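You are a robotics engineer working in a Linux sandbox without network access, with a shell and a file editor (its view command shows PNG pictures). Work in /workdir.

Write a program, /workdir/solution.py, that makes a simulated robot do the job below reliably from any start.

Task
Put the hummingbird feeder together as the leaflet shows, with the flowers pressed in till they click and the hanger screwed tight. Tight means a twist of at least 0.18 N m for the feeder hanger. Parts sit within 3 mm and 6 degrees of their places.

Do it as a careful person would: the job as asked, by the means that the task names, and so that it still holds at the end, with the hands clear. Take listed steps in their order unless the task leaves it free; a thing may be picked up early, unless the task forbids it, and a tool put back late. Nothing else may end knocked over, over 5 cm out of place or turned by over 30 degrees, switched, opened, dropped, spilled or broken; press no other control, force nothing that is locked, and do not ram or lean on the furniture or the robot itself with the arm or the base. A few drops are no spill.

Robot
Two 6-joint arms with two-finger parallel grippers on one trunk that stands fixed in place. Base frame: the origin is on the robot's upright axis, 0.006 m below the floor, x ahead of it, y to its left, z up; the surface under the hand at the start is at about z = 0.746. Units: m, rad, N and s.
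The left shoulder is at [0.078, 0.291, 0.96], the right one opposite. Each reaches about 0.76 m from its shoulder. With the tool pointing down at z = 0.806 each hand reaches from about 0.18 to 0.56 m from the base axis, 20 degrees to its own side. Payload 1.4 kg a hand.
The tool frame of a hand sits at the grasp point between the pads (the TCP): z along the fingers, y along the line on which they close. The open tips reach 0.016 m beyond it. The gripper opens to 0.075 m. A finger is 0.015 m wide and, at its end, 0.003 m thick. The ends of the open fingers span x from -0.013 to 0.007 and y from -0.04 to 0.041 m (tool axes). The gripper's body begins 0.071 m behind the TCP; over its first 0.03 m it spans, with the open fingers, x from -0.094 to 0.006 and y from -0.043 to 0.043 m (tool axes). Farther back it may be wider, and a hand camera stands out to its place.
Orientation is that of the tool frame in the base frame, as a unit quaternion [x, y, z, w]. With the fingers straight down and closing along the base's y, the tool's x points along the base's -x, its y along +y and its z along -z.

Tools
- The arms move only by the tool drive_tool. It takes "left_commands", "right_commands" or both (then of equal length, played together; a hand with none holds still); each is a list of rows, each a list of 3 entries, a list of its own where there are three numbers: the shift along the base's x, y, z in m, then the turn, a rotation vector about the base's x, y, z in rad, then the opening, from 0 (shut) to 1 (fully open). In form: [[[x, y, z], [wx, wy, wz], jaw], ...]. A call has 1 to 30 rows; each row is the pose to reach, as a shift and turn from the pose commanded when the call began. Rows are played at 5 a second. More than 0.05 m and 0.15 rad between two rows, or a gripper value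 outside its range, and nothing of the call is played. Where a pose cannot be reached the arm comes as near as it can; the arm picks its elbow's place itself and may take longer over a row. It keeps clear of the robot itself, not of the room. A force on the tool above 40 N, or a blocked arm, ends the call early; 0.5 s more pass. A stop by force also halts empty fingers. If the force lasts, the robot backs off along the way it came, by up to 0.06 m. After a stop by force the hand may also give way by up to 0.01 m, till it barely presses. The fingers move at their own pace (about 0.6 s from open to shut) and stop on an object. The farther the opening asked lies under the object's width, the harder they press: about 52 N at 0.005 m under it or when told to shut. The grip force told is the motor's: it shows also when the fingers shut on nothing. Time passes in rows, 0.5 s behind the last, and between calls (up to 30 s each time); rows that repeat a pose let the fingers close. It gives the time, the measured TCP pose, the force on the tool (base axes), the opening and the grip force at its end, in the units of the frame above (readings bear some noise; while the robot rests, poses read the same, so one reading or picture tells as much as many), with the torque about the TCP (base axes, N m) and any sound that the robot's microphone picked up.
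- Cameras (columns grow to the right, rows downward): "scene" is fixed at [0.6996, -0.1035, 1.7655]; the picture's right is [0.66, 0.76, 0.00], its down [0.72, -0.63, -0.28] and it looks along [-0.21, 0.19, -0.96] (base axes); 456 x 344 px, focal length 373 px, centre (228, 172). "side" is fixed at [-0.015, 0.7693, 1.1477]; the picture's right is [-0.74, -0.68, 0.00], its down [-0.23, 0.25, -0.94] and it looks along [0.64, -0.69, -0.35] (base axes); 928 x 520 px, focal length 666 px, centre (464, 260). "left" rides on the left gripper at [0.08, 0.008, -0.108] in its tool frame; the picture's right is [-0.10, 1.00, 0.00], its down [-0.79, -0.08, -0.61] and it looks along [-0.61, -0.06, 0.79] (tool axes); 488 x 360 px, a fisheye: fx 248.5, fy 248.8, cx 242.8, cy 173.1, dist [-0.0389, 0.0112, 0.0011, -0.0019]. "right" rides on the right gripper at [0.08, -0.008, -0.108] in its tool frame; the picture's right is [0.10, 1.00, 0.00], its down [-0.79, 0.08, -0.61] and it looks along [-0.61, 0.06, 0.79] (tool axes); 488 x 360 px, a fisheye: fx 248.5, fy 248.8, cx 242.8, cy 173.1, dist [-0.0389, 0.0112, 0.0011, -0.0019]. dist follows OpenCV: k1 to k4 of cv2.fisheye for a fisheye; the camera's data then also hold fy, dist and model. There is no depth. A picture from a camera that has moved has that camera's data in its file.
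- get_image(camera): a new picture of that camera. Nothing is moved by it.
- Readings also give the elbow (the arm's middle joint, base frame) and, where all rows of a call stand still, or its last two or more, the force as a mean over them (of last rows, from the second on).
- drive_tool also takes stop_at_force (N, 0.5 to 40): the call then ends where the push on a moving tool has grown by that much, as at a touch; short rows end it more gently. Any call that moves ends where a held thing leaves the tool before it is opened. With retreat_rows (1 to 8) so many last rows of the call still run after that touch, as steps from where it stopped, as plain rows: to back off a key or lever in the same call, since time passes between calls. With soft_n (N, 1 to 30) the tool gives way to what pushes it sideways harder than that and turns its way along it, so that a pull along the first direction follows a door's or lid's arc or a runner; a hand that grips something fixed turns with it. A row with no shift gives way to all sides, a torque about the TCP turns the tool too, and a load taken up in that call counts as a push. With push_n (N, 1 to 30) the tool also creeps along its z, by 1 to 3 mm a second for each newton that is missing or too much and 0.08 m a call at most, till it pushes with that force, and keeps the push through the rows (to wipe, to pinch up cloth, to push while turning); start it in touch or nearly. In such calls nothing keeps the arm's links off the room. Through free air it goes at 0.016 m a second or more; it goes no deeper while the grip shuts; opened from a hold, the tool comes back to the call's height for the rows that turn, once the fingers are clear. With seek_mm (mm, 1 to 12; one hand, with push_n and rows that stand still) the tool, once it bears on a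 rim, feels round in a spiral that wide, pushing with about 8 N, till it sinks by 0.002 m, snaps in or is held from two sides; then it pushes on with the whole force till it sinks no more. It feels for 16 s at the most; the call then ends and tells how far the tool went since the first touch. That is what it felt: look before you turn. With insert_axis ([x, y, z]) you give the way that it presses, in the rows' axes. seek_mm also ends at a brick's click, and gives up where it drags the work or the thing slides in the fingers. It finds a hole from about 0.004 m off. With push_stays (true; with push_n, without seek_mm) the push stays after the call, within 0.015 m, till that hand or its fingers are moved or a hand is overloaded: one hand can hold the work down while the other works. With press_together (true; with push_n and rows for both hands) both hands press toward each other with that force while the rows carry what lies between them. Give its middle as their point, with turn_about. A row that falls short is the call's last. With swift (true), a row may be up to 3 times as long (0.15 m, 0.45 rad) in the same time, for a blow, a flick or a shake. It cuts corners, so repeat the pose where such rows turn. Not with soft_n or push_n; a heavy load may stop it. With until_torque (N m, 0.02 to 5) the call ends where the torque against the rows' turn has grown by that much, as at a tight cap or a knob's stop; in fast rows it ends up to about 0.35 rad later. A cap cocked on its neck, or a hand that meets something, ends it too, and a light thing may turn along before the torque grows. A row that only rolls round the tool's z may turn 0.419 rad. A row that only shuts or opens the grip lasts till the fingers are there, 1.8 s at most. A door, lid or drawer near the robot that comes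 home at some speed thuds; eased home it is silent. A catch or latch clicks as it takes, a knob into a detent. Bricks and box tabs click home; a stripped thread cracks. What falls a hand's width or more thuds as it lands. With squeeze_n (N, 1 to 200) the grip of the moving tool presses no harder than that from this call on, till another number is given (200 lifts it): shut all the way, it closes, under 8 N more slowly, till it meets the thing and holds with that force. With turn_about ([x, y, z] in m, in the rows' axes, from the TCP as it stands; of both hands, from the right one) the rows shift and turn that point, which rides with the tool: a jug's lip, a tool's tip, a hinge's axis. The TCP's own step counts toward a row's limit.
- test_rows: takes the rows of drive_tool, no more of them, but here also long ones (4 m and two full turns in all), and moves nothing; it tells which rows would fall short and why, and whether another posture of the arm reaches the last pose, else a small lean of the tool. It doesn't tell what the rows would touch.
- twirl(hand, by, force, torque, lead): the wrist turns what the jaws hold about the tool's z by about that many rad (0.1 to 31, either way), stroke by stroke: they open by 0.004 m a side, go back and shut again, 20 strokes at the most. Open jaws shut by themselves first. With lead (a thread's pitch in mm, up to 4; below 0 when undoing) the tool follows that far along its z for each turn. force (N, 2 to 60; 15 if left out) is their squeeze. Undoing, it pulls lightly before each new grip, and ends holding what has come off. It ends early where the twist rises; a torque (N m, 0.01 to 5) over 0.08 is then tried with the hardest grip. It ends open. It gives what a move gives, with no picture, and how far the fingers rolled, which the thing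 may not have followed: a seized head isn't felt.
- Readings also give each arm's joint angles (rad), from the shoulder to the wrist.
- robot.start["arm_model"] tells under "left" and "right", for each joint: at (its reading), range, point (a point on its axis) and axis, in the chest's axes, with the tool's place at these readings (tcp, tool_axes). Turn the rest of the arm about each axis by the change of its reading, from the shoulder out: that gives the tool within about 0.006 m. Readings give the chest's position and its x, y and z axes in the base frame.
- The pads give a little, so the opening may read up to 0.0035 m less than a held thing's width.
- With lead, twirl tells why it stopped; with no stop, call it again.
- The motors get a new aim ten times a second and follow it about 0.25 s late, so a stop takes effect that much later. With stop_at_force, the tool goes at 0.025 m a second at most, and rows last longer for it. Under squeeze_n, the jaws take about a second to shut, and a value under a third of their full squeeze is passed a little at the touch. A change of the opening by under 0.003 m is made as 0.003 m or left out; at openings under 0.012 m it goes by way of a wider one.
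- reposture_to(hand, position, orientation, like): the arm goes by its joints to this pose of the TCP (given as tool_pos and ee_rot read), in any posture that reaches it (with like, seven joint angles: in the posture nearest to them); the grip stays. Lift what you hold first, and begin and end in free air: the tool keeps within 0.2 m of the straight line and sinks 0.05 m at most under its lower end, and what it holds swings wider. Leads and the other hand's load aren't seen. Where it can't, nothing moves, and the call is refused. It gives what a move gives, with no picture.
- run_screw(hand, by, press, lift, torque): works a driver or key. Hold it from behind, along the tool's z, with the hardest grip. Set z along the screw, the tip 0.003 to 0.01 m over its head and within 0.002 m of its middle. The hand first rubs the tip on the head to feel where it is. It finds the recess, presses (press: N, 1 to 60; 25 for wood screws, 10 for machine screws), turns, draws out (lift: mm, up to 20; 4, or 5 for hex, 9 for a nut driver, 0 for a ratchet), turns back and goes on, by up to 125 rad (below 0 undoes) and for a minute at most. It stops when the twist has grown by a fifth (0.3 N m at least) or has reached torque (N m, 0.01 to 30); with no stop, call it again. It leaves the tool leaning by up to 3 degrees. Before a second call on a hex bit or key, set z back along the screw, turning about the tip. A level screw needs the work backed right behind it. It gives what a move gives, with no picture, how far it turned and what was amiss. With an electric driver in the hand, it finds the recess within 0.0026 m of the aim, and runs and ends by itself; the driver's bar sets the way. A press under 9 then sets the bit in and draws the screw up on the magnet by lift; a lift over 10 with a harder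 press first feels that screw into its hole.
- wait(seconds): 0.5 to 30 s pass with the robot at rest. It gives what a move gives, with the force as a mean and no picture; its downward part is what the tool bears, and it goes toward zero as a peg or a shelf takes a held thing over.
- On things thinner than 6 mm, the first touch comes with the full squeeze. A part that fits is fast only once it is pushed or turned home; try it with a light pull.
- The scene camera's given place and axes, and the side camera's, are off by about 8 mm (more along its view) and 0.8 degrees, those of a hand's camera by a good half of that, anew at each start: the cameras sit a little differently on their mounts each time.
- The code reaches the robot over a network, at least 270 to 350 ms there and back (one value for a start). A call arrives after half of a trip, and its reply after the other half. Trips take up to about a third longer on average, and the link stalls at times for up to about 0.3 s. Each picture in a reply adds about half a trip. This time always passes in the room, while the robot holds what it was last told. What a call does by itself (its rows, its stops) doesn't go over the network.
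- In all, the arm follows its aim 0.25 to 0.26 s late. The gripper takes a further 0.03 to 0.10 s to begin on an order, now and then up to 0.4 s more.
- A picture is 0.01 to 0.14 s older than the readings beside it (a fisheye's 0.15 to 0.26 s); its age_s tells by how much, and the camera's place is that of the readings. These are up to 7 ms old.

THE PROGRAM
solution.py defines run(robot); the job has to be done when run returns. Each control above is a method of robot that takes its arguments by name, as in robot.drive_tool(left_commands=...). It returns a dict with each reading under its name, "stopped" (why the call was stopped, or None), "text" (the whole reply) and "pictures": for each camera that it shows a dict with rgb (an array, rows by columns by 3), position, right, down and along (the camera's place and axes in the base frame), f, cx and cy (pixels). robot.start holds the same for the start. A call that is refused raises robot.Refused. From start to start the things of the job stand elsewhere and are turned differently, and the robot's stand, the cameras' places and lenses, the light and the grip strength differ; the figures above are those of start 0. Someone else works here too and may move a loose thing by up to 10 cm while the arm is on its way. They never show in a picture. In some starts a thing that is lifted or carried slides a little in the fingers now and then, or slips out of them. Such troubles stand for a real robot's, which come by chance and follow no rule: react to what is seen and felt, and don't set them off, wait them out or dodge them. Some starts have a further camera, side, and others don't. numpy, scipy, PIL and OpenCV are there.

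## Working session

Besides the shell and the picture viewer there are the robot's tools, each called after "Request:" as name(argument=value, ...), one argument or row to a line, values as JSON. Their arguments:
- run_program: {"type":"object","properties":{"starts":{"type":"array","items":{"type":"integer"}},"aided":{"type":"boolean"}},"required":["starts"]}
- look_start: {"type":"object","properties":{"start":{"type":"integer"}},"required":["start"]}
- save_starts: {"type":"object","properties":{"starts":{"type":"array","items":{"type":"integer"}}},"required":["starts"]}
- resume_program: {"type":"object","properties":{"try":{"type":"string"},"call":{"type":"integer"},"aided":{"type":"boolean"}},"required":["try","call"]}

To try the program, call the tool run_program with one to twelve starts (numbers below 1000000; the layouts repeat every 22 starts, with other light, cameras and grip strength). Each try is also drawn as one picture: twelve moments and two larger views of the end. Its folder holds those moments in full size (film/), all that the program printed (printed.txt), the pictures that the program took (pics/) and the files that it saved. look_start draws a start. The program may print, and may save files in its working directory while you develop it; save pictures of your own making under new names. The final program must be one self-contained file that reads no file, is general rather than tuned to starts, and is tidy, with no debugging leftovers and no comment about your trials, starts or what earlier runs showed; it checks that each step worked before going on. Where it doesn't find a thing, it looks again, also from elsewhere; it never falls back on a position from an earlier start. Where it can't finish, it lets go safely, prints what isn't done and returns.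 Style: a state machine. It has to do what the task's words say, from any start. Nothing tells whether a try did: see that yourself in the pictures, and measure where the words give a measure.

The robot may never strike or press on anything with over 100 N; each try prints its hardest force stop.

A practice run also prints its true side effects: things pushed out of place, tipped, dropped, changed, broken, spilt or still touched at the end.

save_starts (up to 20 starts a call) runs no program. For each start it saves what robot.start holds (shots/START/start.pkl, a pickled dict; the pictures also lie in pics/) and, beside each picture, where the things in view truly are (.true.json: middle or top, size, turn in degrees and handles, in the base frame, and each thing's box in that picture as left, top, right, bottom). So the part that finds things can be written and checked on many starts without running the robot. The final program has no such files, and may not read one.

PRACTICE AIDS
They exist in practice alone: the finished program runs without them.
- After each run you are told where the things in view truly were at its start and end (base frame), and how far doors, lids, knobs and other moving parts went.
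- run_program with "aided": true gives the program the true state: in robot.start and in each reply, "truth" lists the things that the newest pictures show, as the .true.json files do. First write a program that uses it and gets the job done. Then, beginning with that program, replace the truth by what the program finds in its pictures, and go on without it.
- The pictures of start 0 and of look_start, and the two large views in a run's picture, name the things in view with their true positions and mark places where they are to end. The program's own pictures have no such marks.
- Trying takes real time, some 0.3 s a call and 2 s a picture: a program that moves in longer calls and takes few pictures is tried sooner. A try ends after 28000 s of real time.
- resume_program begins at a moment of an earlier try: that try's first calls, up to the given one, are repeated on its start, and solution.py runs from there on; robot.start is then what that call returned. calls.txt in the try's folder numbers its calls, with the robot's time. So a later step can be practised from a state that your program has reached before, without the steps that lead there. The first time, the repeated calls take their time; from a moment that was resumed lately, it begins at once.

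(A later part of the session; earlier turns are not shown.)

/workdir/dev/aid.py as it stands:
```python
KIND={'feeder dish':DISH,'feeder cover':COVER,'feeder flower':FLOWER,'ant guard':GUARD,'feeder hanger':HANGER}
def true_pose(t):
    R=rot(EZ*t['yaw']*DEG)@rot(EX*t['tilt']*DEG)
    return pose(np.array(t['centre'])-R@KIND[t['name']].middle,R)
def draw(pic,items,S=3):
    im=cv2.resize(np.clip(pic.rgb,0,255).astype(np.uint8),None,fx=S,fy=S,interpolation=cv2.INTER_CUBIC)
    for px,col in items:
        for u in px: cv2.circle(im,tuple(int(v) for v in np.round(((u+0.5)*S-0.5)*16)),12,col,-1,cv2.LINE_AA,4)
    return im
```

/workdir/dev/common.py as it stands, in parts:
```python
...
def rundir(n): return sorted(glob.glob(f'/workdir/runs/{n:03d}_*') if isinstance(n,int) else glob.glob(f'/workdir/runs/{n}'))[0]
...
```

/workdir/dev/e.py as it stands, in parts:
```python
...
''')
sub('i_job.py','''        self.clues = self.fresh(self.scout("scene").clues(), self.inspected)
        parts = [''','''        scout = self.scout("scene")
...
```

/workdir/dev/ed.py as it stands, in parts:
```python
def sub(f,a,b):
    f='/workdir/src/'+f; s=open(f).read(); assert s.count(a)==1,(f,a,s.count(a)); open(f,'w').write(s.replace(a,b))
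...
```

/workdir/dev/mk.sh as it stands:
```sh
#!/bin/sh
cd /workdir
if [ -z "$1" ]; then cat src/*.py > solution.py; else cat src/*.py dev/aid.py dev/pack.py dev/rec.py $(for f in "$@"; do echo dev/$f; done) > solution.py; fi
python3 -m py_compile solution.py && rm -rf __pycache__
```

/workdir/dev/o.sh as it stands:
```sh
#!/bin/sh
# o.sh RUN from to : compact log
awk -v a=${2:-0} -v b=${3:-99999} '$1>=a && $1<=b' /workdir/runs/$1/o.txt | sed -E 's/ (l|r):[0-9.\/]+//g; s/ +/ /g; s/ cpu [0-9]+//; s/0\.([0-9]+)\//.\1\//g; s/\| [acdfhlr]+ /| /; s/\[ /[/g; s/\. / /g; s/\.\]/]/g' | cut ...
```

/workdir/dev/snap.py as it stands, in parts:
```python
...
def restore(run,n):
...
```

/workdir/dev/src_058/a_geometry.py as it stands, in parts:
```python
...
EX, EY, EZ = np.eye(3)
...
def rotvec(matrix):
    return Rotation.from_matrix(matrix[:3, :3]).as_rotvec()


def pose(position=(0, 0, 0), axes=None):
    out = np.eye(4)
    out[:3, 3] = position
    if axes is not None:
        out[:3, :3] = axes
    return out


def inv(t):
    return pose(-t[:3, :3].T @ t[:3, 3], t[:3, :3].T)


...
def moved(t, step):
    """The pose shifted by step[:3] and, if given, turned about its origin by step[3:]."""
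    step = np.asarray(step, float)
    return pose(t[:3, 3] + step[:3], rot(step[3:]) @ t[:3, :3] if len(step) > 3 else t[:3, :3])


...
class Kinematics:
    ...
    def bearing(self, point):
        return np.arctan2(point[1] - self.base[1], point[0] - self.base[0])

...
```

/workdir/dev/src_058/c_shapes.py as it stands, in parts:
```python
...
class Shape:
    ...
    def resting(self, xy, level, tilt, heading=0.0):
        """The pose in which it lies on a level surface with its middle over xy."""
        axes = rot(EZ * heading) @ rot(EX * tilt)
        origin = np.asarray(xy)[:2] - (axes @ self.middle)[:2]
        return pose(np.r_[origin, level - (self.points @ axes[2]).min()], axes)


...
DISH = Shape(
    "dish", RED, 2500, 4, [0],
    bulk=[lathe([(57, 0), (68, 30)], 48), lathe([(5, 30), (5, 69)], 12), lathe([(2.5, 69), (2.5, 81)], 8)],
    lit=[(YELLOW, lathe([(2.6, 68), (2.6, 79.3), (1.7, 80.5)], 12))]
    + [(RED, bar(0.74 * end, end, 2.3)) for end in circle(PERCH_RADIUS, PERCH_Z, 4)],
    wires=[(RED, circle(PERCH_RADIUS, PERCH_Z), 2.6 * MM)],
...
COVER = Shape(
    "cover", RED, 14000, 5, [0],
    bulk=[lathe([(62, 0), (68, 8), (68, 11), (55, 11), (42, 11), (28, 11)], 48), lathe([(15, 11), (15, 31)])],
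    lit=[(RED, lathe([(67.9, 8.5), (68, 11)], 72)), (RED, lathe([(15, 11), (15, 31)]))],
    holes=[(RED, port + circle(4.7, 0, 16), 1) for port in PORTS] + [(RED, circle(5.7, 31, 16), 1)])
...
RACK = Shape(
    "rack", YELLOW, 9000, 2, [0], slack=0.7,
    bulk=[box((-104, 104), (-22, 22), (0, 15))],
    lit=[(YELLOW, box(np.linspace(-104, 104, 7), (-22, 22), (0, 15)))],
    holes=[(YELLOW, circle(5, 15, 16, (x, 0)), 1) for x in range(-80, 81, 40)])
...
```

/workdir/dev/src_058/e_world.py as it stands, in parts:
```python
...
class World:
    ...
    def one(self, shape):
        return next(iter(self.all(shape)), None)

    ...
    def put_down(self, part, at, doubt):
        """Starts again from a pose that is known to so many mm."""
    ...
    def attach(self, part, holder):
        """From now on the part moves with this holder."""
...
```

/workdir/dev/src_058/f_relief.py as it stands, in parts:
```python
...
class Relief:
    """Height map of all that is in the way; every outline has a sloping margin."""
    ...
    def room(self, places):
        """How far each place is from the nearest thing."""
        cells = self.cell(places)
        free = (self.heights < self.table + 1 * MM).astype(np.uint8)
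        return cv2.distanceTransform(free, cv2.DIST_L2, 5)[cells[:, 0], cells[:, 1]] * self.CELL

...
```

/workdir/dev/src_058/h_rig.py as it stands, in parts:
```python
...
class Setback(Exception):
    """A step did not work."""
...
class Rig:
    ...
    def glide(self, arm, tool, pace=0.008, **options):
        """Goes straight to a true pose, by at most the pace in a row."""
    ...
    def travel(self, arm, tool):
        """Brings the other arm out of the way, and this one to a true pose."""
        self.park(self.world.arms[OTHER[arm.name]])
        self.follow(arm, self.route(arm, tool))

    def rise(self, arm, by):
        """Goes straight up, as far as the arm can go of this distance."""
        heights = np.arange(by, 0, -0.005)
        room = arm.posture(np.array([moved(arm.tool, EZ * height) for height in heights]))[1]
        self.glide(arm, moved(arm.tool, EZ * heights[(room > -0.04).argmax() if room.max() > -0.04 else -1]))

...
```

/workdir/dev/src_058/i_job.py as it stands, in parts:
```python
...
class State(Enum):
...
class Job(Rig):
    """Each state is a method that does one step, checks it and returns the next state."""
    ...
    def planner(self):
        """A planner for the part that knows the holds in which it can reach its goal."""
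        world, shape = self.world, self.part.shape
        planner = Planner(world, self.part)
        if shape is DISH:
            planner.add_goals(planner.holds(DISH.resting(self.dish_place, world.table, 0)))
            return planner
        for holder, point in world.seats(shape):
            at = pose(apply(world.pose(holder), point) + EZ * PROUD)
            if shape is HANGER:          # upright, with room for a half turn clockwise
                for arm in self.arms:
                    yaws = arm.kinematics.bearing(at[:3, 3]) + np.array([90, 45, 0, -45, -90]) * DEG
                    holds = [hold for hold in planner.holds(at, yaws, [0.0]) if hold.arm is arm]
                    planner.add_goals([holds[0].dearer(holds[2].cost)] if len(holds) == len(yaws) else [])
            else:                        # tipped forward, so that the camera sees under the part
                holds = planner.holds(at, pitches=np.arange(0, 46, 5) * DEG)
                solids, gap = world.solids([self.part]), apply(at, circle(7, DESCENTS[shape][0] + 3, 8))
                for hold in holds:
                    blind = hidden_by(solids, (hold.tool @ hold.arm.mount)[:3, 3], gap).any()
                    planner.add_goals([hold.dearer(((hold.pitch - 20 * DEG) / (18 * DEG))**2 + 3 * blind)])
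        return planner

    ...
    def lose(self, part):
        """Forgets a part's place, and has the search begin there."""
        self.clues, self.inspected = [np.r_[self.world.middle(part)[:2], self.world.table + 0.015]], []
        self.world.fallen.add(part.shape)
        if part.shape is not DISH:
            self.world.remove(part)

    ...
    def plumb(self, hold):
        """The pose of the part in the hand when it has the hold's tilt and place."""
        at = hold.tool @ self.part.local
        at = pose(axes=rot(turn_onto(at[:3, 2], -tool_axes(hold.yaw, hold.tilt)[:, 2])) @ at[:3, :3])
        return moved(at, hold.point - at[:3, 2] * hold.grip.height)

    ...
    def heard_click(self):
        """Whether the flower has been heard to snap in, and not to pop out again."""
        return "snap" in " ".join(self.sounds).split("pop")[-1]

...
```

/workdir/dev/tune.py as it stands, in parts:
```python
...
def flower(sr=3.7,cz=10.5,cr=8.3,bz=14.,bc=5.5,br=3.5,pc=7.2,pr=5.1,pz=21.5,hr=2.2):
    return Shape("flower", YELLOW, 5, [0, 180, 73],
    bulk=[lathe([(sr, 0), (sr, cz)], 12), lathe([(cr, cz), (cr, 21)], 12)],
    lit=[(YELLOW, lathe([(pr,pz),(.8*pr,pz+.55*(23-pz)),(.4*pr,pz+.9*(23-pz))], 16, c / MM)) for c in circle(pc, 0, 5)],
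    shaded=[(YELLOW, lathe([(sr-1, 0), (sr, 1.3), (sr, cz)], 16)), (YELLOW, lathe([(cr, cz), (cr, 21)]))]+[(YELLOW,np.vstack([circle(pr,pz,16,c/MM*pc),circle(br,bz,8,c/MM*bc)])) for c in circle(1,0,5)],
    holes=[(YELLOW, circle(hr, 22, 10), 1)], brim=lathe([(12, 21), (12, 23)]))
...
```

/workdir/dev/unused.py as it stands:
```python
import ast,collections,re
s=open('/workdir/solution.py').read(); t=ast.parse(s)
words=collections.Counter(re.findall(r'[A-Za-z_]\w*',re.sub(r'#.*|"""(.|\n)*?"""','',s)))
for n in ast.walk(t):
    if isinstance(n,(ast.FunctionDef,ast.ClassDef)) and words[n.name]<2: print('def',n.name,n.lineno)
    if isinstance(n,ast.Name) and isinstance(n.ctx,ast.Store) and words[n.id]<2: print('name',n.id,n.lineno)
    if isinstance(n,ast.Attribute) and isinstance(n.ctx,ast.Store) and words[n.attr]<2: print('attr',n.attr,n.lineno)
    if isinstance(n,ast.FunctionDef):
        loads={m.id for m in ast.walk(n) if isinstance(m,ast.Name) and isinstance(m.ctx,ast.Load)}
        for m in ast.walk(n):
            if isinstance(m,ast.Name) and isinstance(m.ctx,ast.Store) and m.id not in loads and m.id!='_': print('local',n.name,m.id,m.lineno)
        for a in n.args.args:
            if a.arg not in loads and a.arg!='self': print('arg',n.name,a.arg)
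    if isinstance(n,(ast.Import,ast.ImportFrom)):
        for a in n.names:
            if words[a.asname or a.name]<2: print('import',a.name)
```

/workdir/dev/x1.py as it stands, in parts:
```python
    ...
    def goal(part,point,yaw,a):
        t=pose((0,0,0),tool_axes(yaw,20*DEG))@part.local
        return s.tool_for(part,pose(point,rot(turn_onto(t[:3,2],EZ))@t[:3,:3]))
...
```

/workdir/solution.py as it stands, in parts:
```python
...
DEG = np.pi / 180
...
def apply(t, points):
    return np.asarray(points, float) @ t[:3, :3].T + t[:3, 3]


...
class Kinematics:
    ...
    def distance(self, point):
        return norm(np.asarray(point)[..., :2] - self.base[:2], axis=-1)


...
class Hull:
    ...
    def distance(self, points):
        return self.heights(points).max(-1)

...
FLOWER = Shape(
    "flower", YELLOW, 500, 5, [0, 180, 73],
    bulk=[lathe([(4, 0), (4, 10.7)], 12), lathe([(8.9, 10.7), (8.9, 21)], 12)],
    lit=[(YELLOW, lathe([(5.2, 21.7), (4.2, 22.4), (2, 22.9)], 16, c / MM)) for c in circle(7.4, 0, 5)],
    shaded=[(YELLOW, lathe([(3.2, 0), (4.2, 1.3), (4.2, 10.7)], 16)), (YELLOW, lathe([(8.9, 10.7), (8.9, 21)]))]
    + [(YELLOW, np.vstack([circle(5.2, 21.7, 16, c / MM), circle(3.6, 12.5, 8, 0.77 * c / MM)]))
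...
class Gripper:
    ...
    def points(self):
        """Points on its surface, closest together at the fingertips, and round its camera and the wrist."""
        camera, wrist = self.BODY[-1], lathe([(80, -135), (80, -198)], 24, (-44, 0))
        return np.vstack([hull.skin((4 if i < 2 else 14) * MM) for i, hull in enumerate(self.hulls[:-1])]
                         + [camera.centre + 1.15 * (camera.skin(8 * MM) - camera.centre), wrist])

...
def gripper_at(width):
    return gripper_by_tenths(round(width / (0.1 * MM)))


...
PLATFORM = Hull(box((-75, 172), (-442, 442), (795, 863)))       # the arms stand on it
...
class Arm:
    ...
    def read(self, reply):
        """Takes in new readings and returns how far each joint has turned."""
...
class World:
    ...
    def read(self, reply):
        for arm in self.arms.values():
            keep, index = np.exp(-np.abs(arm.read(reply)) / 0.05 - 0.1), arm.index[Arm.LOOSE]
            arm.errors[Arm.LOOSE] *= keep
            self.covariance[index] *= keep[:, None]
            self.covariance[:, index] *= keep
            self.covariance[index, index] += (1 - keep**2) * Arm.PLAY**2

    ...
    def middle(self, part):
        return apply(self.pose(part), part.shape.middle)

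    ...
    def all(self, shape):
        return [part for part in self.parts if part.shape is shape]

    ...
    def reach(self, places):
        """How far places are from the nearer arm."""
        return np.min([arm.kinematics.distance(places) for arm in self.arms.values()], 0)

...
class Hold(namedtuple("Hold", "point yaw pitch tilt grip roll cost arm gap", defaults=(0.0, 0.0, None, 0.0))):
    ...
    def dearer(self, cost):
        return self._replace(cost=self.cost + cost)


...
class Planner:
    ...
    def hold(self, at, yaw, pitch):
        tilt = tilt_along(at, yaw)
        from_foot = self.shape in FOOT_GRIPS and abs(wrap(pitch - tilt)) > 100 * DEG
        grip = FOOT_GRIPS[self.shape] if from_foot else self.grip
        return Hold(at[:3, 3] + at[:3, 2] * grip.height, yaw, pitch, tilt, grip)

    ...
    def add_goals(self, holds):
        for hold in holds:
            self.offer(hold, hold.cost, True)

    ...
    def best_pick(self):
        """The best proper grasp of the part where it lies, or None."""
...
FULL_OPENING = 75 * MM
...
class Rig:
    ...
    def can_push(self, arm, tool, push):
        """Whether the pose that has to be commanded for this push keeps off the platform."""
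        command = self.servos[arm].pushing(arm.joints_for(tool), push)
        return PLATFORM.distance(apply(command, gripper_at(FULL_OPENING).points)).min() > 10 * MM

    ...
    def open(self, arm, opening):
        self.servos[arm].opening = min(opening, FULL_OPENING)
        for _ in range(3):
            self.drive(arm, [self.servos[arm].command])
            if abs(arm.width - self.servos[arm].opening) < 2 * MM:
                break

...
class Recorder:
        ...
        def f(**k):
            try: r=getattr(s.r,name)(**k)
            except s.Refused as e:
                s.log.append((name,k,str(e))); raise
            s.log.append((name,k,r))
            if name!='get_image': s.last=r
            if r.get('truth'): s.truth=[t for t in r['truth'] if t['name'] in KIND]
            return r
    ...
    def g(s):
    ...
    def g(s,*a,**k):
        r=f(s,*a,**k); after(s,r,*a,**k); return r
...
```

```bash
cd /workdir/dev && python3 - <<'E'
from ed import *
sub('i_job.py','''                    planner.add_goals([hold.dearer(((hold.pitch - 20 * DEG) / (18 * DEG))**2 + 3 * blind)])
''','''                    room = PLATFORM.distance(apply(hold.tool, gripper_at(FULL_OPENING).points[::3])).min()
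                    cramped = shape is FLOWER and room < 0.04        # for pressing it
                    cost = ((hold.pitch - 20 * DEG) / (18 * DEG))**2 + 3 * blind + 2 * cramped
                    planner.add_goals([hold.dearer(cost)])
''')
E
cat > t65.py <<'E'
from snap import *
import time
for run,n in (('058_start8047',101),('058_start8052',100),('058_start8053',318),('058_start8056',288),('058_start8057',185)):
    lines=open(rundir(run)+'/o.txt').read().split('\n'); m=[int(l.split()[0]) for l in lines if 'scout scene' in l and int(l.split()[0])<n][-1]
    J,P=restore(run,m); W=J.world; J.part=min((f for f in W.all(FLOWER) if not f.done),key=lambda f:W.reach(W.middle(f)))
    t=time.time(); pl=J.planner(); h=pl.best_pick(); g=pl.next[h.grasp][1]
    print(run,round(time.time()-t,1),(g.point*1e3).round(),round(g.yaw/DEG),round(g.pitch/DEG),round(g.cost,1),pl.next[h.grasp][2],J.can_push(g.arm,g.tool,15))
E
python3 t65.py; ./mk.sh && awk 'length>120' ../solution.py; python3 unused.py; sed -n '/^class State/,/^class Job/p' ../solution.py;  sed -n '/    def insert/,/    def screw/p' ../solution.py
```

```text
058_start8047 0.7 [343. -77. 790.] -60 20 0.1 True True
058_start8052 0.4 [337. 557. 792.] 75 40 1.7 True True
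058_start8053 0.2 [287.  36. 789.] 90 40 2.7 True True
058_start8056 0.2 [292. 107. 787.] -75 20 0.2 True True
058_start8057 0.3 [358. 318. 793.] -30 20 0.2 True True
arg outline focal
def __len__ 590
local learn error 924
local learn error 925
class State(Enum):
    SURVEY = "survey"            # find the large things and calibrate the arms on them
    SEARCH = "search"            # inspect unexplained colour; sweep the table for what is missing
    CHOOSE = "choose"            # take the leaflet's next step
    APPROACH = "approach"        # plan a grasp and look at the part from just above it
    RAKE = "rake"                # draw a part nearer that is too far away to grasp
    GRASP = "grasp"
    CARRY = "carry"              # to the feeder, or to a free spot for a better grasp
    SET_DOWN = "set_down"
    INSERT = "insert"            # over the rod, into a port or onto the stud
    PRESS = "press"              # push the flower in the fingers down till it clicks
    RELEASE = "release"
    VERIFY = "verify"            # see that the part sits in its place
    REGRIP = "regrip"            # take hold of a flower that stands in its port and has not clicked
    SCREW = "screw"              # the hanger, by one stroke
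    CHECK = "check"              # look the finished feeder over
    RECOVER = "recover"
    GIVE_UP = "give_up"
    DONE = "done"


# Heights (mm) over its seat: where a part's foot meets a rim on its way down, and where that way ends.
DESCENTS = {COVER: (58, 46, -1), FLOWER: (10.7, 4), GUARD: (27, 15, -1), HANGER: (11, 4)}
# Places that together cover the table: arm, bearing (degrees, outward) and distance.
SWEEP = [(hand, *place) for hand in HANDS for place in
         ((-35, 0.3), (-35, 0.55), (-10, 0.62), (-5, 0.42), (15, 0.6), (10, 0.22), (35, 0.45), (70, 0.32))]
PROUD = 3.5 * MM                 # a flower or the hanger stands so high over its seat before it is driven home
PUSHES = (7, 11, 15, 21, 28)     # N, on a flower
TIGHT = 0.25                     # N m, with a margin over the 0.18 that is asked
HARDEST = 33                     # N, the hardest push
MAX_PRESSES, MAX_SETBACKS, MAX_STEPS = 3, 25, 500


class Job(Rig):
    def insert(self):
        world, part, arm, hold = self.world, self.part, self.arm, self.goal
        seat = min(world.seats(part.shape), key=lambda seat: norm(apply(world.pose(seat[0]), seat[1]) - hold.point))
        if part.shape is COVER:          # a port over a spoke, as in the leaflet
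            spin = inv(world.pose(self.dish)) @ self.plumb(hold)
            hold = hold._replace(yaw=hold.yaw - wrap(np.arctan2(spin[1, 0], spin[0, 0]), 18 * DEG))
        *rims, end = DESCENTS[part.shape]
        top = rims[0] + 5
        self.sounds.clear()

        def tool(height):
            place = apply(world.pose(seat[0]), seat[1]) + EZ * height * MM
            return pose(place, self.plumb(hold)[:3, :3]) @ inv(part.local)

        def shows_feeder(fits):
            return any(fit.good for thing, fit in fits.items() if self.dish in (thing, thing.holder))

        self.travel(arm, tool(top + 20))
        scout = self.watch()
        if seat[0] not in world.parts or not (shows_feeder(scout.fits) or shows_feeder(self.look(arm, self.dish))):
            raise Setback("the feeder is not where it was")
        if scout.fits[part].support < 0.35 and len(part.failures) < 4:
            raise Setback(f"the {part.shape.name} has slid in the fingers")
        for _ in range(4):
            for tries in (1, 2, 3):
                if norm((tool(0) - hold.tool)[:2, 3]) > 0.025:
                    return State.CARRY
                self.settle(arm, tool(top), 1 * MM, tries)
                if tries < 3 and not shows_feeder(self.look(arm, part, self.dish)):
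                    raise Setback("the feeder has shifted")
            if self.held_up(arm) > 5 * MM:
                raise Setback(f"something is in the way of the {part.shape.name}")
            if all(self.feel_in(arm, tool(rim)) for rim in rims):
                self.glide(arm, tool(end), free=False)
                if step_to(tool(end), arm.tool)[2] < 3.5 * MM:
                    break
            self.glide(arm, moved(arm.tool, EZ * step_to(arm.tool, tool(top + 4))[2]))
            self.jostled(3, 3)
            world.loosen(part, spread_of([0.7] * 3, [1, 3, 1], arm.tool[:3, :3]))
        else:
            raise Setback(f"the {part.shape.name} does not go in")
        self.jostled(3, 3)
        if part.shape is HANGER:
            self.screwed, self.twists = 0.0, [0.0]
            return State.SCREW
        if part.shape is FLOWER:
            self.glide(arm, moved(arm.tool, EZ * step_to(arm.tool, tool(-0.5))[2]), 0.003, free=False)
        world.put_in(part, seat, 1.5)
        return State.PRESS if part.shape is FLOWER else State.RELEASE

    def heard_click(self):
        """Whether the flower has been heard to snap in, and not to pop out again."""
        return "snap" in " ".join(self.sounds).split("pop")[-1]

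    def press(self):
        arm, flower = self.arm, self.part
        for push in PUSHES[:3 + flower.presses]:
            if not self.heard_click() and self.can_push(arm, arm.tool, push):
                self.bear_down(arm, push)
        self.bear_down(arm, 0)
        flower.presses += 1
        return State.RELEASE

    def release(self):
        self.open(self.arm, self.goal.opening)
        self.rise(self.arm, 0.025 if self.part.shape is FLOWER else HOVER)
        return State.VERIFY

    def seated(self, part, fits):
        """Whether the part has been seen in its place on the feeder."""
        height = SEATS[part.shape] + (PORTS[0, 2] if part.shape is FLOWER else 0)
        return (part in fits and fits[part].good and tilt_of(part.local) < 5 * DEG
                and abs(part.local[2, 3] - height) < (4 if part.shape is HANGER and not part.done else 2.5) * MM)

    def verify(self):
        world, part = self.world, self.part
        fits = self.look(self.arm, self.dish)
        for swing in (0, 0.8):
            if not self.seated(part, fits):
                scout = self.view(world.middle(part), self.arms, 0.17, swing)
                fits = scout.fits if scout else fits
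        if not self.seated(part, fits):
            self.lose(part)
            raise Setback(f"the {part.shape.name} is not in its place")
        part.clicked = part.shape is FLOWER and self.heard_click()
        part.done = part.shape in (COVER, GUARD) or part.clicked or part.presses >= MAX_PRESSES
        self.sounds.clear()
        return State.CHOOSE if part.done else State.REGRIP if part.shape is FLOWER else State.SCREW

    def regrip(self):
        world, flower = self.world, self.part
        holds = Planner(world, flower).holds(moved(world.pose(flower), EZ * PROUD), pitches=np.arange(5, 46, 5) * DEG)
        if not holds:
            raise Setback("no way to take hold of the flower in its port")
        hold = min(holds, key=lambda hold: hold.cost + hold.pitch - 3 * self.can_push(hold.arm, hold.tool, PUSHES[-1])
                   + norm(step_to(hold.arm.tool, hold.tool) * [9, 9, 9, 1, 1, 1]))
        arm = self.arm = hold.arm
        self.pick = self.goal = hold

        def tool(height):
            return hold._replace(point=apply(world.pose(flower), EZ * (hold.grip.height + height))).tool

        self.servos[arm].opening = hold.opening
        self.travel(arm, tool(0.025))
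        for height in (16 * MM, 1 * MM):         # a little high, so that the fingertips keep off the cover
            if not self.seated(flower, self.look(arm, self.dish)):
                raise Setback("the flower is not seen in its port")
            self.settle(arm, tool(height))
        self.shut(arm)
        self.jostled(3, 4)
        if not self.grips(FLOWER):
            raise Setback("the fingers missed the flower")
        return State.PRESS

    def screw(self):
```

```bash
cd /workdir/dev && python3 - <<'E'
from ed import *
sub('i_job.py','''        flower.presses += 1
        return State.RELEASE
''','''        flower.presses += 1
        if not self.heard_click():
            flower.failures.append(arm.tool)
        return State.RELEASE
''')
E
cat > x_lean.py <<'E'
_sd=Job.set_down; ONCE=[]
def set_down(s):
    if s.part is not s.dish or ONCE: return _sd(s)
    ONCE.append(1); W=s.world; arm=s.arm; rack=W.pose(W.one(RACK)); R=Relief(W,0,s.dish,W.one(RACK))
    places=apply(rack,np.array([[x,y,0] for x in np.arange(-.08,.081,.02) for y in (-.066,.066)]+[[x,0,0] for x in (-.148,.148)]))
    p=places[(np.minimum(R.room(places[:,:2]),.11)-.2*np.abs(arm.kinematics.distance(places)-.38)).argmax()]
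    hold=s.goal._replace(point=np.r_[p[:2],s.goal.point[2]+.015],yaw=arm.kinematics.bearing(p))
    t=s.plumb(hold)@inv(s.part.local)
    s.travel(arm,moved(t,EZ*.03)); s.glide(arm,t,.003,free=False); W.attach(s.part,None); s.open(arm,.06); s.rise(arm,.06)
    W.put_down(s.part,DISH.resting(W.middle(s.part),W.table,0,rotvec(W.pose(s.part))[2]),10); s.lose(s.part)
    raise Setback('test: dish set on the rack edge')
Job.set_down=set_down
_ch=Job.choose
def choose(s):
    if s.world.one(COVER) and s.world.one(COVER).done: return State.DONE
    return _ch(s)
Job.choose=choose
E
./mk.sh trace.py x_lean.py
```

```text
(no output)
```

Request:
run_program(
  starts=[8049,8056,8051],
  aided=true,
)

```text
start 8049: the program ran to its end; ended at 207 s after 96 calls; force stops 0; side effects: none; picture: runs/059_start8049/film.png
truly, at the start (base frame, m): feeder dish middle [0.603, -0.033, 0.787], turned -104.0 degrees; feeder cover middle [0.5, 0.343, 0.762], turned -65.0 degrees; ant guard middle [0.383, -0.265, 0.755], turned 103.0 degrees; feeder flower middle [0.574, 0.163, 0.758], turned -14.0 degrees; feeder flower middle [0.567, 0.209, 0.758], turned -1.0 degrees; feeder flower middle [0.271, -0.124, 0.758], turned 162.0 degrees; feeder flower middle [0.369, -0.141, 0.758], turned 112.0 degrees; feeder flower middle [0.395, 0.181, 0.758], turned 174.0 degrees; feeder hanger middle [0.607, -0.263, 0.756], turned 26.0 degrees
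truly, at the end (base frame, m): feeder dish middle [0.317, 0.063, 0.787], turned -77.0 degrees; feeder cover middle [0.318, 0.063, 0.785], turned -113.0 degrees; ant guard middle [0.383, -0.265, 0.755], turned 103.0 degrees; feeder flower middle [0.574, 0.163, 0.758], turned -14.0 degrees; feeder flower middle [0.567, 0.209, 0.758], turned -1.0 degrees; feeder flower middle [0.271, -0.124, 0.758], turned 162.0 degrees; feeder flower middle [0.369, -0.141, 0.758], turned 112.0 degrees; feeder flower middle [0.395, 0.181, 0.758], turned 174.0 degrees; feeder hanger middle [0.607, -0.263, 0.756], turned 26.0 degrees
set_down: test: dish set on the rack edge

start 8056: the program ran to its end; ended at 183 s after 102 calls; force stops 0; side effects: none; picture: runs/059_start8056/film.png
truly, at the start (base frame, m): feeder dish middle [0.503, 0.139, 0.78], turned 176.0 degrees; feeder cover middle [0.398, 0.366, 0.755], turned 119.0 degrees; ant guard middle [0.538, -0.024, 0.748], turned -143.0 degrees; feeder flower middle [0.484, -0.281, 0.751], turned 119.0 degrees; feeder flower middle [0.529, -0.145, 0.751], turned 102.0 degrees; feeder flower middle [0.647, -0.262, 0.751], turned 119.0 degrees; feeder flower middle [0.726, -0.092, 0.751], turned -6.0 degrees; feeder flower middle [0.34, -0.072, 0.751], turned -45.0 degrees; feeder hanger middle [0.419, -0.05, 0.749], turned -31.0 degrees
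truly, at the end (base frame, m): feeder dish middle [0.317, 0.085, 0.78], turned 156.0 degrees; feeder cover middle [0.317, 0.085, 0.778], turned 66.0 degrees; ant guard middle [0.538, -0.024, 0.748], turned -143.0 degrees; feeder flower middle [0.484, -0.281, 0.751], turned 119.0 degrees; feeder flower middle [0.529, -0.145, 0.751], turned 102.0 degrees; feeder flower middle [0.647, -0.262, 0.751], turned 119.0 degrees; feeder flower middle [0.726, -0.092, 0.751], turned -6.0 degrees; feeder flower middle [0.34, -0.072, 0.751], turned -45.0 degrees; feeder hanger middle [0.419, -0.05, 0.749], turned -31.0 degrees
set_down: the left arm cannot reach there

start 8051: the program ran to its end; ended at 200 s after 97 calls; force stops 0; side effects: none; picture: runs/059_start8051/film.png
truly, at the start (base frame, m): feeder dish middle [0.468, 0.117, 0.78], turned -115.0 degrees; feeder cover middle [0.599, 0.413, 0.755], turned 0.0 degrees; ant guard middle [0.637, 0.166, 0.748], turned 71.0 degrees; feeder flower middle [0.482, -0.19, 0.751], turned -94.0 degrees; feeder flower middle [0.304, 0.077, 0.751], turned -52.0 degrees; feeder flower middle [0.657, 0.086, 0.751], turned -156.0 degrees; feeder flower middle [0.515, -0.079, 0.751], turned -4.0 degrees; feeder flower middle [0.36, -0.209, 0.751], turned -129.0 degrees; feeder hanger middle [0.476, -0.312, 0.749], turned -120.0 degrees
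truly, at the end (base frame, m): feeder dish middle [0.324, -0.051, 0.78], turned -127.0 degrees; feeder cover middle [0.324, -0.052, 0.778], turned -72.0 degrees; ant guard middle [0.637, 0.166, 0.748], turned 71.0 degrees; feeder flower middle [0.482, -0.19, 0.751], turned -94.0 degrees; feeder flower middle [0.304, 0.077, 0.751], turned -52.0 degrees; feeder flower middle [0.657, 0.086, 0.751], turned -156.0 degrees; feeder flower middle [0.515, -0.079, 0.751], turned -4.0 degrees; feeder flower middle [0.36, -0.209, 0.751], turned -129.0 degrees; feeder hanger middle [0.476, -0.312, 0.749], turned -120.0 degrees
set_down: test: dish set on the rack edge
```

```bash
cd /workdir/dev && for s in 8049 8051; do ./o.sh 059_start$s | grep -A12 "== RECOVER" | grep -E "scout|pick" | cut -c1-150; done; ./mk.sh && awk 'length>120' ../solution.py; python3 unused.py; cp -r ../src src_060; cp ../solution.py final_060.py; grep -nE "truth|open\(.*['\"]|pickle|import |TODO|debug|start [0-9]|trial" ../solution.py; wc -l ../solution.py
```

```text
47 scout left D81 r63 a88 f86 f75 | miss [380 -6 793] t8 e[2 5 -2] T8
48 scout scene l81 r70 D92 c98 a81 | miss [380 -6 793] t8 e[2 5 -2] T8
51 scout right l83 D79 r67 f51 | miss [380 -6 793] t8 e[2 5 -2] T8
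51 pick dish r [376 -6 818] y45 p25 t5 r0 g20 c0.1
51 scout right D85 r61 c77 f80 a75 f88 f80 h68 | miss [388 -18 788] t8 e[-4 3 0] T8
52 scout scene l80 r85 D89 c95 a82 | miss [388 -18 788] t8 e[-4 3 -0] T8
54 scout right l85 D83 r76 a90 f71 f87 f82 | miss [388 -18 788] t8 e[-4 3 0] T8
54 pick dish r [385 -17 813] y45 p20 t5 r0 g20 c0.1
arg outline focal
def __len__ 590
local learn error 924
local learn error 925
7:from collections import namedtuple
8:from copy import deepcopy
9:from enum import Enum
10:from functools import cached_property, lru_cache, partial
11:from itertools import islice, product
13:import cv2
14:import numpy as np
15:from scipy.spatial import ConvexHull
16:from scipy.spatial.transform import Rotation
2554 ../solution.py
```

Request:
run_program(
  starts=[7029,7030,7031,7032,7033,7034,7035,7036,7037,7038,7039],
)

```text
start 7029: the program ran to its end; ended at 847 s after 440 calls; force stops 1, the hardest at 40 N; side effects: none; picture: runs/060_start7029/film.png
truly, at the start (base frame, m): feeder dish middle [0.486, 0.085, 0.778], turned -35.0 degrees; feeder cover middle [0.387, 0.342, 0.753], turned 4.0 degrees; ant guard middle [0.596, -0.156, 0.746], turned -139.0 degrees; feeder flower middle [0.379, -0.096, 0.749], turned 47.0 degrees; feeder flower middle [0.607, -0.233, 0.749], turned -19.0 degrees; feeder flower middle [0.38, -0.403, 0.749], turned -6.0 degrees; feeder flower middle [0.282, -0.193, 0.749], turned -132.0 degrees; feeder flower middle [0.536, -0.289, 0.749], turned 36.0 degrees; feeder hanger middle [0.5, -0.12, 0.747], turned -167.0 degrees
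truly, at the end (base frame, m): feeder dish middle [0.323, 0.064, 0.778], turned -90.0 degrees; feeder cover middle [0.323, 0.065, 0.776], turned -84.0 degrees; ant guard middle [0.323, 0.064, 0.8], turned -131.0 degrees; feeder flower middle [0.367, 0.055, 0.773], turned 23.0 degrees; feeder flower middle [0.293, 0.098, 0.773], turned 95.0 degrees; feeder flower middle [0.346, 0.103, 0.773], turned 31.0 degrees; feeder flower middle [0.282, 0.046, 0.773], turned -169.0 degrees; feeder flower middle [0.328, 0.02, 0.773], turned 90.0 degrees; feeder hanger middle [0.323, 0.064, 0.845], turned -77.0 degrees
press: stopped in row 4 (right hand): the force on the tool passed its limit at 40 N (the readings are from after the stop); the commanded pose is now the measured one
grasp: the flower is not between the fingers
The feeder is put together.

start 7030: the program ran to its end; ended at 840 s after 430 calls; force stops 0; side effects: none; picture: runs/060_start7030/film.png
truly, at the start (base frame, m): feeder dish middle [0.685, 0.126, 0.775], turned -5.0 degrees; feeder cover middle [0.489, 0.373, 0.75], turned -136.0 degrees; ant guard middle [0.518, 0.099, 0.742], turned -79.0 degrees; feeder flower middle [0.41, 0.121, 0.746], turned -156.0 degrees; feeder flower middle [0.724, -0.211, 0.746], turned 90.0 degrees; feeder flower middle [0.583, -0.004, 0.746], turned 111.0 degrees; feeder flower middle [0.42, -0.314, 0.746], turned -95.0 degrees; feeder flower middle [0.362, 0.009, 0.746], turned -116.0 degrees; feeder hanger middle [0.621, -0.079, 0.743], turned -14.0 degrees
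truly, at the end (base frame, m): feeder dish middle [0.316, -0.146, 0.775], turned -86.0 degrees; feeder cover middle [0.316, -0.146, 0.773], turned 115.0 degrees; ant guard middle [0.316, -0.146, 0.796], turned -145.0 degrees; feeder flower middle [0.349, -0.115, 0.769], turned 132.0 degrees; feeder flower middle [0.297, -0.106, 0.769], turned 49.0 degrees; feeder flower middle [0.271, -0.152, 0.769], turned 114.0 degrees; feeder flower middle [0.355, -0.168, 0.769], turned -107.0 degrees; feeder flower middle [0.307, -0.19, 0.769], turned 142.0 degrees; feeder hanger middle [0.316, -0.146, 0.841], turned -22.0 degrees
set_down: stopped in row 5 (left hand): the held thing left the tool; the commanded pose is now the measured one
The feeder is put together.

start 7031: the program ran to its end; ended at 827 s after 415 calls; force stops 0; side effects: none; picture: runs/060_start7031/film.png
truly, at the start (base frame, m): feeder dish middle [0.574, 0.073, 0.778], turned 76.0 degrees; feeder cover middle [0.542, 0.38, 0.753], turned 9.0 degrees; ant guard middle [0.647, -0.104, 0.746], turned 154.0 degrees; feeder flower middle [0.382, -0.315, 0.749], turned -26.0 degrees; feeder flower middle [0.541, -0.231, 0.749], turned -59.0 degrees; feeder flower middle [0.29, -0.068, 0.749], turned -152.0 degrees; feeder flower middle [0.403, 0.021, 0.749], turned 157.0 degrees; feeder flower middle [0.293, 0.052, 0.749], turned 147.0 degrees; feeder hanger middle [0.296, -0.307, 0.747], turned 18.0 degrees
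truly, at the end (base frame, m): feeder dish middle [0.338, 0.178, 0.778], turned 51.0 degrees; feeder cover middle [0.338, 0.178, 0.776], turned -57.0 degrees; ant guard middle [0.339, 0.178, 0.8], turned 173.0 degrees; feeder flower middle [0.31, 0.142, 0.773], turned 7.0 degrees; feeder flower middle [0.296, 0.193, 0.773], turned -156.0 degrees; feeder flower middle [0.363, 0.14, 0.773], turned -135.0 degrees; feeder flower middle [0.34, 0.223, 0.773], turned 131.0 degrees; feeder flower middle [0.381, 0.189, 0.773], turned 166.0 degrees; feeder hanger middle [0.338, 0.178, 0.845], turned -112.0 degrees
The feeder is put together.

start 7032: the program ran to its end; ended at 831 s after 426 calls; force stops 0; side effects: none; picture: runs/060_start7032/film.png
truly, at the start (base frame, m): feeder dish middle [0.421, 0.16, 0.788], turned -107.0 degrees; feeder cover middle [0.558, 0.37, 0.763], turned -74.0 degrees; ant guard middle [0.59, 0.0, 0.756], turned 169.0 degrees; feeder flower middle [0.329, -0.178, 0.759], turned 128.0 degrees; feeder flower middle [0.516, -0.157, 0.759], turned -64.0 degrees; feeder flower middle [0.421, -0.151, 0.759], turned 31.0 degrees; feeder flower middle [0.348, -0.118, 0.759], turned -50.0 degrees; feeder flower middle [0.547, -0.213, 0.759], turned 85.0 degrees; feeder hanger middle [0.345, -0.03, 0.757], turned -67.0 degrees
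truly, at the end (base frame, m): feeder dish middle [0.421, 0.163, 0.788], turned -123.0 degrees; feeder cover middle [0.421, 0.164, 0.786], turned -115.0 degrees; ant guard middle [0.42, 0.163, 0.809], turned 168.0 degrees; feeder flower middle [0.402, 0.123, 0.782], turned 128.0 degrees; feeder flower middle [0.412, 0.208, 0.782], turned -33.0 degrees; feeder flower middle [0.454, 0.133, 0.782], turned 60.0 degrees; feeder flower middle [0.376, 0.169, 0.782], turned -35.0 degrees; feeder flower middle [0.46, 0.186, 0.782], turned 123.0 degrees; feeder hanger middle [0.421, 0.163, 0.854], turned -49.0 degrees
regrip: the flower is not seen in its port
The feeder is put together.

start 7033: the program ran to its end; ended at 840 s after 433 calls; force stops 0; side effects: none; picture: runs/060_start7033/film.png
truly, at the start (base frame, m): feeder dish middle [0.419, 0.133, 0.781], turned 15.0 degrees; feeder cover middle [0.55, 0.345, 0.756], turned 14.0 degrees; ant guard middle [0.688, -0.037, 0.749], turned 162.0 degrees; feeder flower middle [0.382, -0.221, 0.752], turned -13.0 degrees; feeder flower middle [0.618, 0.095, 0.752], turned 92.0 degrees; feeder flower middle [0.575, 0.04, 0.752], turned -37.0 degrees; feeder flower middle [0.361, -0.077, 0.752], turned -150.0 degrees; feeder flower middle [0.545, -0.22, 0.752], turned -132.0 degrees; feeder hanger middle [0.342, -0.274, 0.75], turned -119.0 degrees
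truly, at the end (base frame, m): feeder dish middle [0.408, 0.082, 0.781], turned -12.0 degrees; feeder cover middle [0.408, 0.081, 0.779], turned -51.0 degrees; ant guard middle [0.408, 0.081, 0.803], turned 160.0 degrees; feeder flower middle [0.384, 0.043, 0.776], turned -11.0 degrees; feeder flower middle [0.45, 0.097, 0.776], turned 93.0 degrees; feeder flower middle [0.437, 0.046, 0.776], turned -80.0 degrees; feeder flower middle [0.406, 0.126, 0.776], turned -163.0 degrees; feeder flower middle [0.365, 0.093, 0.776], turned -46.0 degrees; feeder hanger middle [0.408, 0.082, 0.848], turned 179.0 degrees
The feeder is put together.

start 7034: the program ran to its end; ended at 930 s after 491 calls; force stops 0; side effects: none; picture: runs/060_start7034/film.png
truly, at the start (base frame, m): feeder dish middle [0.487, 0.082, 0.771], turned 23.0 degrees; feeder cover middle [0.515, 0.315, 0.746], turned 15.0 degrees; ant guard middle [0.581, -0.082, 0.738], turned 104.0 degrees; feeder flower middle [0.377, -0.167, 0.742], turned 53.0 degrees; feeder flower middle [0.459, -0.239, 0.739], turned -67.0 degrees; feeder flower middle [0.313, -0.227, 0.742], turned 6.0 degrees; feeder flower middle [0.68, -0.274, 0.742], turned 143.0 degrees; feeder flower middle [0.649, -0.06, 0.742], turned -1.0 degrees; feeder hanger middle [0.566, -0.24, 0.74], turned 31.0 degrees
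truly, at the end (base frame, m): feeder dish middle [0.318, 0.003, 0.771], turned 11.0 degrees; feeder cover middle [0.318, 0.004, 0.769], turned -22.0 degrees; ant guard middle [0.318, 0.004, 0.792], turned 131.0 degrees; feeder flower middle [0.314, -0.041, 0.765], turned 106.0 degrees; feeder flower middle [0.347, 0.038, 0.765], turned -9.0 degrees; feeder flower middle [0.359, -0.013, 0.765], turned 156.0 degrees; feeder flower middle [0.294, 0.042, 0.765], turned -132.0 degrees; feeder flower middle [0.274, -0.007, 0.765], turned 71.0 degrees; feeder hanger middle [0.318, 0.003, 0.837], turned -34.0 degrees
approach: the flower is not where it was
The feeder is put together.

start 7035: the program ran to its end; ended at 810 s after 424 calls; force stops 0; side effects: none; picture: runs/060_start7035/film.png
truly, at the start (base frame, m): feeder dish middle [0.563, 0.185, 0.772], turned -30.0 degrees; feeder cover middle [0.419, 0.446, 0.747], turned -113.0 degrees; ant guard middle [0.622, -0.024, 0.74], turned -77.0 degrees; feeder flower middle [0.407, 0.056, 0.743], turned 144.0 degrees; feeder flower middle [0.398, 0.171, 0.743], turned 140.0 degrees; feeder flower middle [0.376, 0.268, 0.743], turned -106.0 degrees; feeder flower middle [0.299, 0.199, 0.743], turned -27.0 degrees; feeder flower middle [0.638, -0.243, 0.743], turned 25.0 degrees; feeder hanger middle [0.445, -0.184, 0.741], turned 126.0 degrees
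truly, at the end (base frame, m): feeder dish middle [0.305, -0.06, 0.772], turned -91.0 degrees; feeder cover middle [0.305, -0.06, 0.77], turned 162.0 degrees; ant guard middle [0.305, -0.06, 0.794], turned -63.0 degrees; feeder flower middle [0.348, -0.046, 0.767], turned 160.0 degrees; feeder flower middle [0.305, -0.015, 0.767], turned 65.0 degrees; feeder flower middle [0.279, -0.097, 0.767], turned 165.0 degrees; feeder flower middle [0.331, -0.097, 0.767], turned -58.0 degrees; feeder flower middle [0.262, -0.046, 0.767], turned 84.0 degrees; feeder hanger middle [0.305, -0.06, 0.839], turned -165.0 degrees
The feeder is put together.

start 7036: the program ran to its end; ended at 840 s after 433 calls; force stops 0; side effects: none; picture: runs/060_start7036/film.png
truly, at the start (base frame, m): feeder dish middle [0.574, 0.061, 0.783], turned 177.0 degrees; feeder cover middle [0.557, 0.329, 0.758], turned 72.0 degrees; ant guard middle [0.63, -0.232, 0.75], turned -109.0 degrees; feeder flower middle [0.536, -0.264, 0.754], turned 139.0 degrees; feeder flower middle [0.404, -0.255, 0.754], turned 161.0 degrees; feeder flower middle [0.593, -0.303, 0.754], turned 15.0 degrees; feeder flower middle [0.489, -0.115, 0.754], turned 118.0 degrees; feeder flower middle [0.346, 0.037, 0.754], turned -130.0 degrees; feeder hanger middle [0.369, -0.351, 0.752], turned -66.0 degrees
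truly, at the end (base frame, m): feeder dish middle [0.288, -0.112, 0.783], turned 82.0 degrees; feeder cover middle [0.288, -0.112, 0.781], turned -45.0 degrees; ant guard middle [0.288, -0.112, 0.804], turned -126.0 degrees; feeder flower middle [0.28, -0.067, 0.777], turned 160.0 degrees; feeder flower middle [0.32, -0.143, 0.777], turned 112.0 degrees; feeder flower middle [0.267, -0.152, 0.777], turned 41.0 degrees; feeder flower middle [0.243, -0.105, 0.777], turned 98.0 degrees; feeder flower middle [0.328, -0.091, 0.777], turned 151.0 degrees; feeder hanger middle [0.288, -0.112, 0.849], turned -87.0 degrees
The feeder is put together.

start 7037: the program ran to its end; ended at 815 s after 412 calls; force stops 0; side effects: none; picture: runs/060_start7037/film.png
truly, at the start (base frame, m): feeder dish middle [0.603, -0.033, 0.783], turned -104.0 degrees; feeder cover middle [0.5, 0.343, 0.758], turned -65.0 degrees; ant guard middle [0.383, -0.265, 0.751], turned 103.0 degrees; feeder flower middle [0.574, 0.163, 0.754], turned -14.0 degrees; feeder flower middle [0.567, 0.209, 0.754], turned -1.0 degrees; feeder flower middle [0.271, -0.124, 0.754], turned 162.0 degrees; feeder flower middle [0.369, -0.141, 0.754], turned 112.0 degrees; feeder flower middle [0.395, 0.181, 0.754], turned 174.0 degrees; feeder hanger middle [0.607, -0.263, 0.752], turned 26.0 degrees
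truly, at the end (base frame, m): feeder dish middle [0.318, 0.068, 0.783], turned -94.0 degrees; feeder cover middle [0.319, 0.068, 0.781], turned -131.0 degrees; ant guard middle [0.319, 0.068, 0.805], turned 143.0 degrees; feeder flower middle [0.277, 0.085, 0.778], turned -62.0 degrees; feeder flower middle [0.363, 0.078, 0.778], turned -7.0 degrees; feeder flower middle [0.342, 0.029, 0.778], turned 157.0 degrees; feeder flower middle [0.323, 0.112, 0.778], turned 119.0 degrees; feeder flower middle [0.289, 0.034, 0.778], turned 94.0 degrees; feeder hanger middle [0.318, 0.068, 0.85], turned -154.0 degrees
The feeder is put together.

start 7038: the program ran to its end; ended at 852 s after 442 calls; force stops 0; side effects: none; picture: runs/060_start7038/film.png
truly, at the start (base frame, m): feeder dish middle [0.417, 0.178, 0.771], turned 2.0 degrees; feeder cover middle [0.656, 0.352, 0.746], turned -119.0 degrees; ant guard middle [0.567, 0.186, 0.739], turned -101.0 degrees; feeder flower middle [0.588, 0.048, 0.742], turned 155.0 degrees; feeder flower middle [0.424, -0.055, 0.742], turned 122.0 degrees; feeder flower middle [0.375, 0.03, 0.742], turned -137.0 degrees; feeder flower middle [0.725, 0.02, 0.742], turned 61.0 degrees; feeder flower middle [0.492, -0.039, 0.742], turned -17.0 degrees; feeder hanger middle [0.425, -0.18, 0.74], turned -120.0 degrees
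truly, at the end (base frame, m): feeder dish middle [0.415, 0.17, 0.771], turned -34.0 degrees; feeder cover middle [0.415, 0.171, 0.769], turned -179.0 degrees; ant guard middle [0.415, 0.17, 0.793], turned -136.0 degrees; feeder flower middle [0.4, 0.213, 0.766], turned 137.0 degrees; feeder flower middle [0.402, 0.128, 0.766], turned 103.0 degrees; feeder flower middle [0.452, 0.145, 0.766], turned -146.0 degrees; feeder flower middle [0.451, 0.198, 0.766], turned 125.0 degrees; feeder flower middle [0.37, 0.17, 0.766], turned -22.0 degrees; feeder hanger middle [0.415, 0.17, 0.838], turned -17.0 degrees
The feeder is put together.

start 7039: the program ran to its end; ended at 1130 s after 604 calls; force stops 0; side effects: none; picture: runs/060_start7039/film.png
truly, at the start (base frame, m): feeder dish middle [0.468, 0.117, 0.772], turned -115.0 degrees; feeder cover middle [0.599, 0.413, 0.747], turned 0.0 degrees; ant guard middle [0.637, 0.166, 0.74], turned 71.0 degrees; feeder flower middle [0.482, -0.19, 0.743], turned -94.0 degrees; feeder flower middle [0.304, 0.077, 0.743], turned -52.0 degrees; feeder flower middle [0.657, 0.086, 0.743], turned -156.0 degrees; feeder flower middle [0.515, -0.079, 0.743], turned -4.0 degrees; feeder flower middle [0.36, -0.209, 0.743], turned -129.0 degrees; feeder hanger middle [0.476, -0.313, 0.741], turned -120.0 degrees
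truly, at the end (base frame, m): feeder dish middle [0.326, -0.058, 0.772], turned -174.0 degrees; feeder cover middle [0.325, -0.057, 0.77], turned -54.0 degrees; ant guard middle [0.326, -0.058, 0.794], turned 6.0 degrees; feeder flower middle [0.299, -0.094, 0.766], turned -5.0 degrees; feeder flower middle [0.368, -0.043, 0.766], turned -52.0 degrees; feeder flower middle [0.282, -0.044, 0.766], turned -14.0 degrees; feeder flower middle [0.352, -0.094, 0.766], turned 55.0 degrees; feeder flower middle [0.325, -0.012, 0.766], turned -84.0 degrees; feeder hanger middle [0.326, -0.058, 0.838], turned 160.0 degrees
approach: the flower is not where it was
insert: something is in the way of the flower
set_down: stopped in row 17 (right hand): the held thing left the tool; the commanded pose is now the measured one
Not done: no click was heard from 2 of the flowers
```

```bash
cd /workdir/runs && ls 060_start7029 060_start7029/pics | head -30; cat 060_start7029/printed.txt; grep -vE "drive_tool$|get_image$" 060_start7029/calls.txt 060_start7039/calls.txt | head; ls 060_start7039/pics | wc -l; cat ../dev/ends.py; cat 060_start7029/pics/$(ls 060_start7029/pics | grep json | sed -n 30p)
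```

```text
060_start7029:
calls.txt
film
film.png
pics
printed.txt
solution.py

060_start7029/pics:
000_left.json
000_left.png
000_right.json
000_right.png
000_scene.json
000_scene.png
000_side.json
000_side.png
001_scene.json
001_scene.png
005_scene.json
005_scene.png
007_left.json
007_left.png
009_left.json
009_left.png
012_left.json
012_left.png
015_left.json
015_left.png
017_left.json
press: stopped in row 4 (right hand): the force on the tool passed its limit at 40 N (the readings are from after the stop); the commanded pose is now the measured one
grasp: the flower is not between the fingers
The feeder is put together.
344
import sys,glob,cv2,numpy as np
ims=[]
for d in sorted(glob.glob(f'/workdir/runs/{sys.argv[1]}_*')):
    if sys.argv[2:] and d.split('start')[-1] not in sys.argv[2:]: continue
    f=sorted(glob.glob(d+'/pics/*.png'))[-1]; im=cv2.imread(f); b,g,r=cv2.split(im.astype(int))
    m=((r-g>.5*r)&(r>60)&(g-b<15)).astype(np.uint8); n,l,st,c=cv2.connectedComponentsWithStats(m); c=c[1+st[1:,4].argmax()] if n>1 else np.array([244,180])
    k=1.25; im=cv2.warpAffine(im,np.array([[k,0,125-k*c[0]],[0,k,95-k*c[1]]]),(250,250),flags=cv2.INTER_CUBIC)[::-1,::-1].copy()
    cv2.putText(im,d.split('start')[-1],(4,16),0,.55,(255,255,0),1); ims.append(im)
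while len(ims)%4: ims.append(ims[0]*0)
cv2.imwrite('/workdir/dev/a.png',np.vstack([np.hstack(ims[i:i+4]) for i in range(0,len(ims),4)]))
{"position": [0.2734, 0.3187, 0.8705], "right": [-0.1851, 0.9814, 0.0506], "down": [0.5141, 0.0528, 0.8561], "along": [0.8375, 0.1846, -0.5144], "f": 248.5, "cx": 242.8, "cy": 173.1, "fy": 248.8, "dist": [-0.0389, 0.0112, 0.0011, -0.0019], "model": "fisheye", "age_s": 0.218}
```

```bash
cd /workdir && python3 dev/ends.py 060
```

```text
(no output)
```

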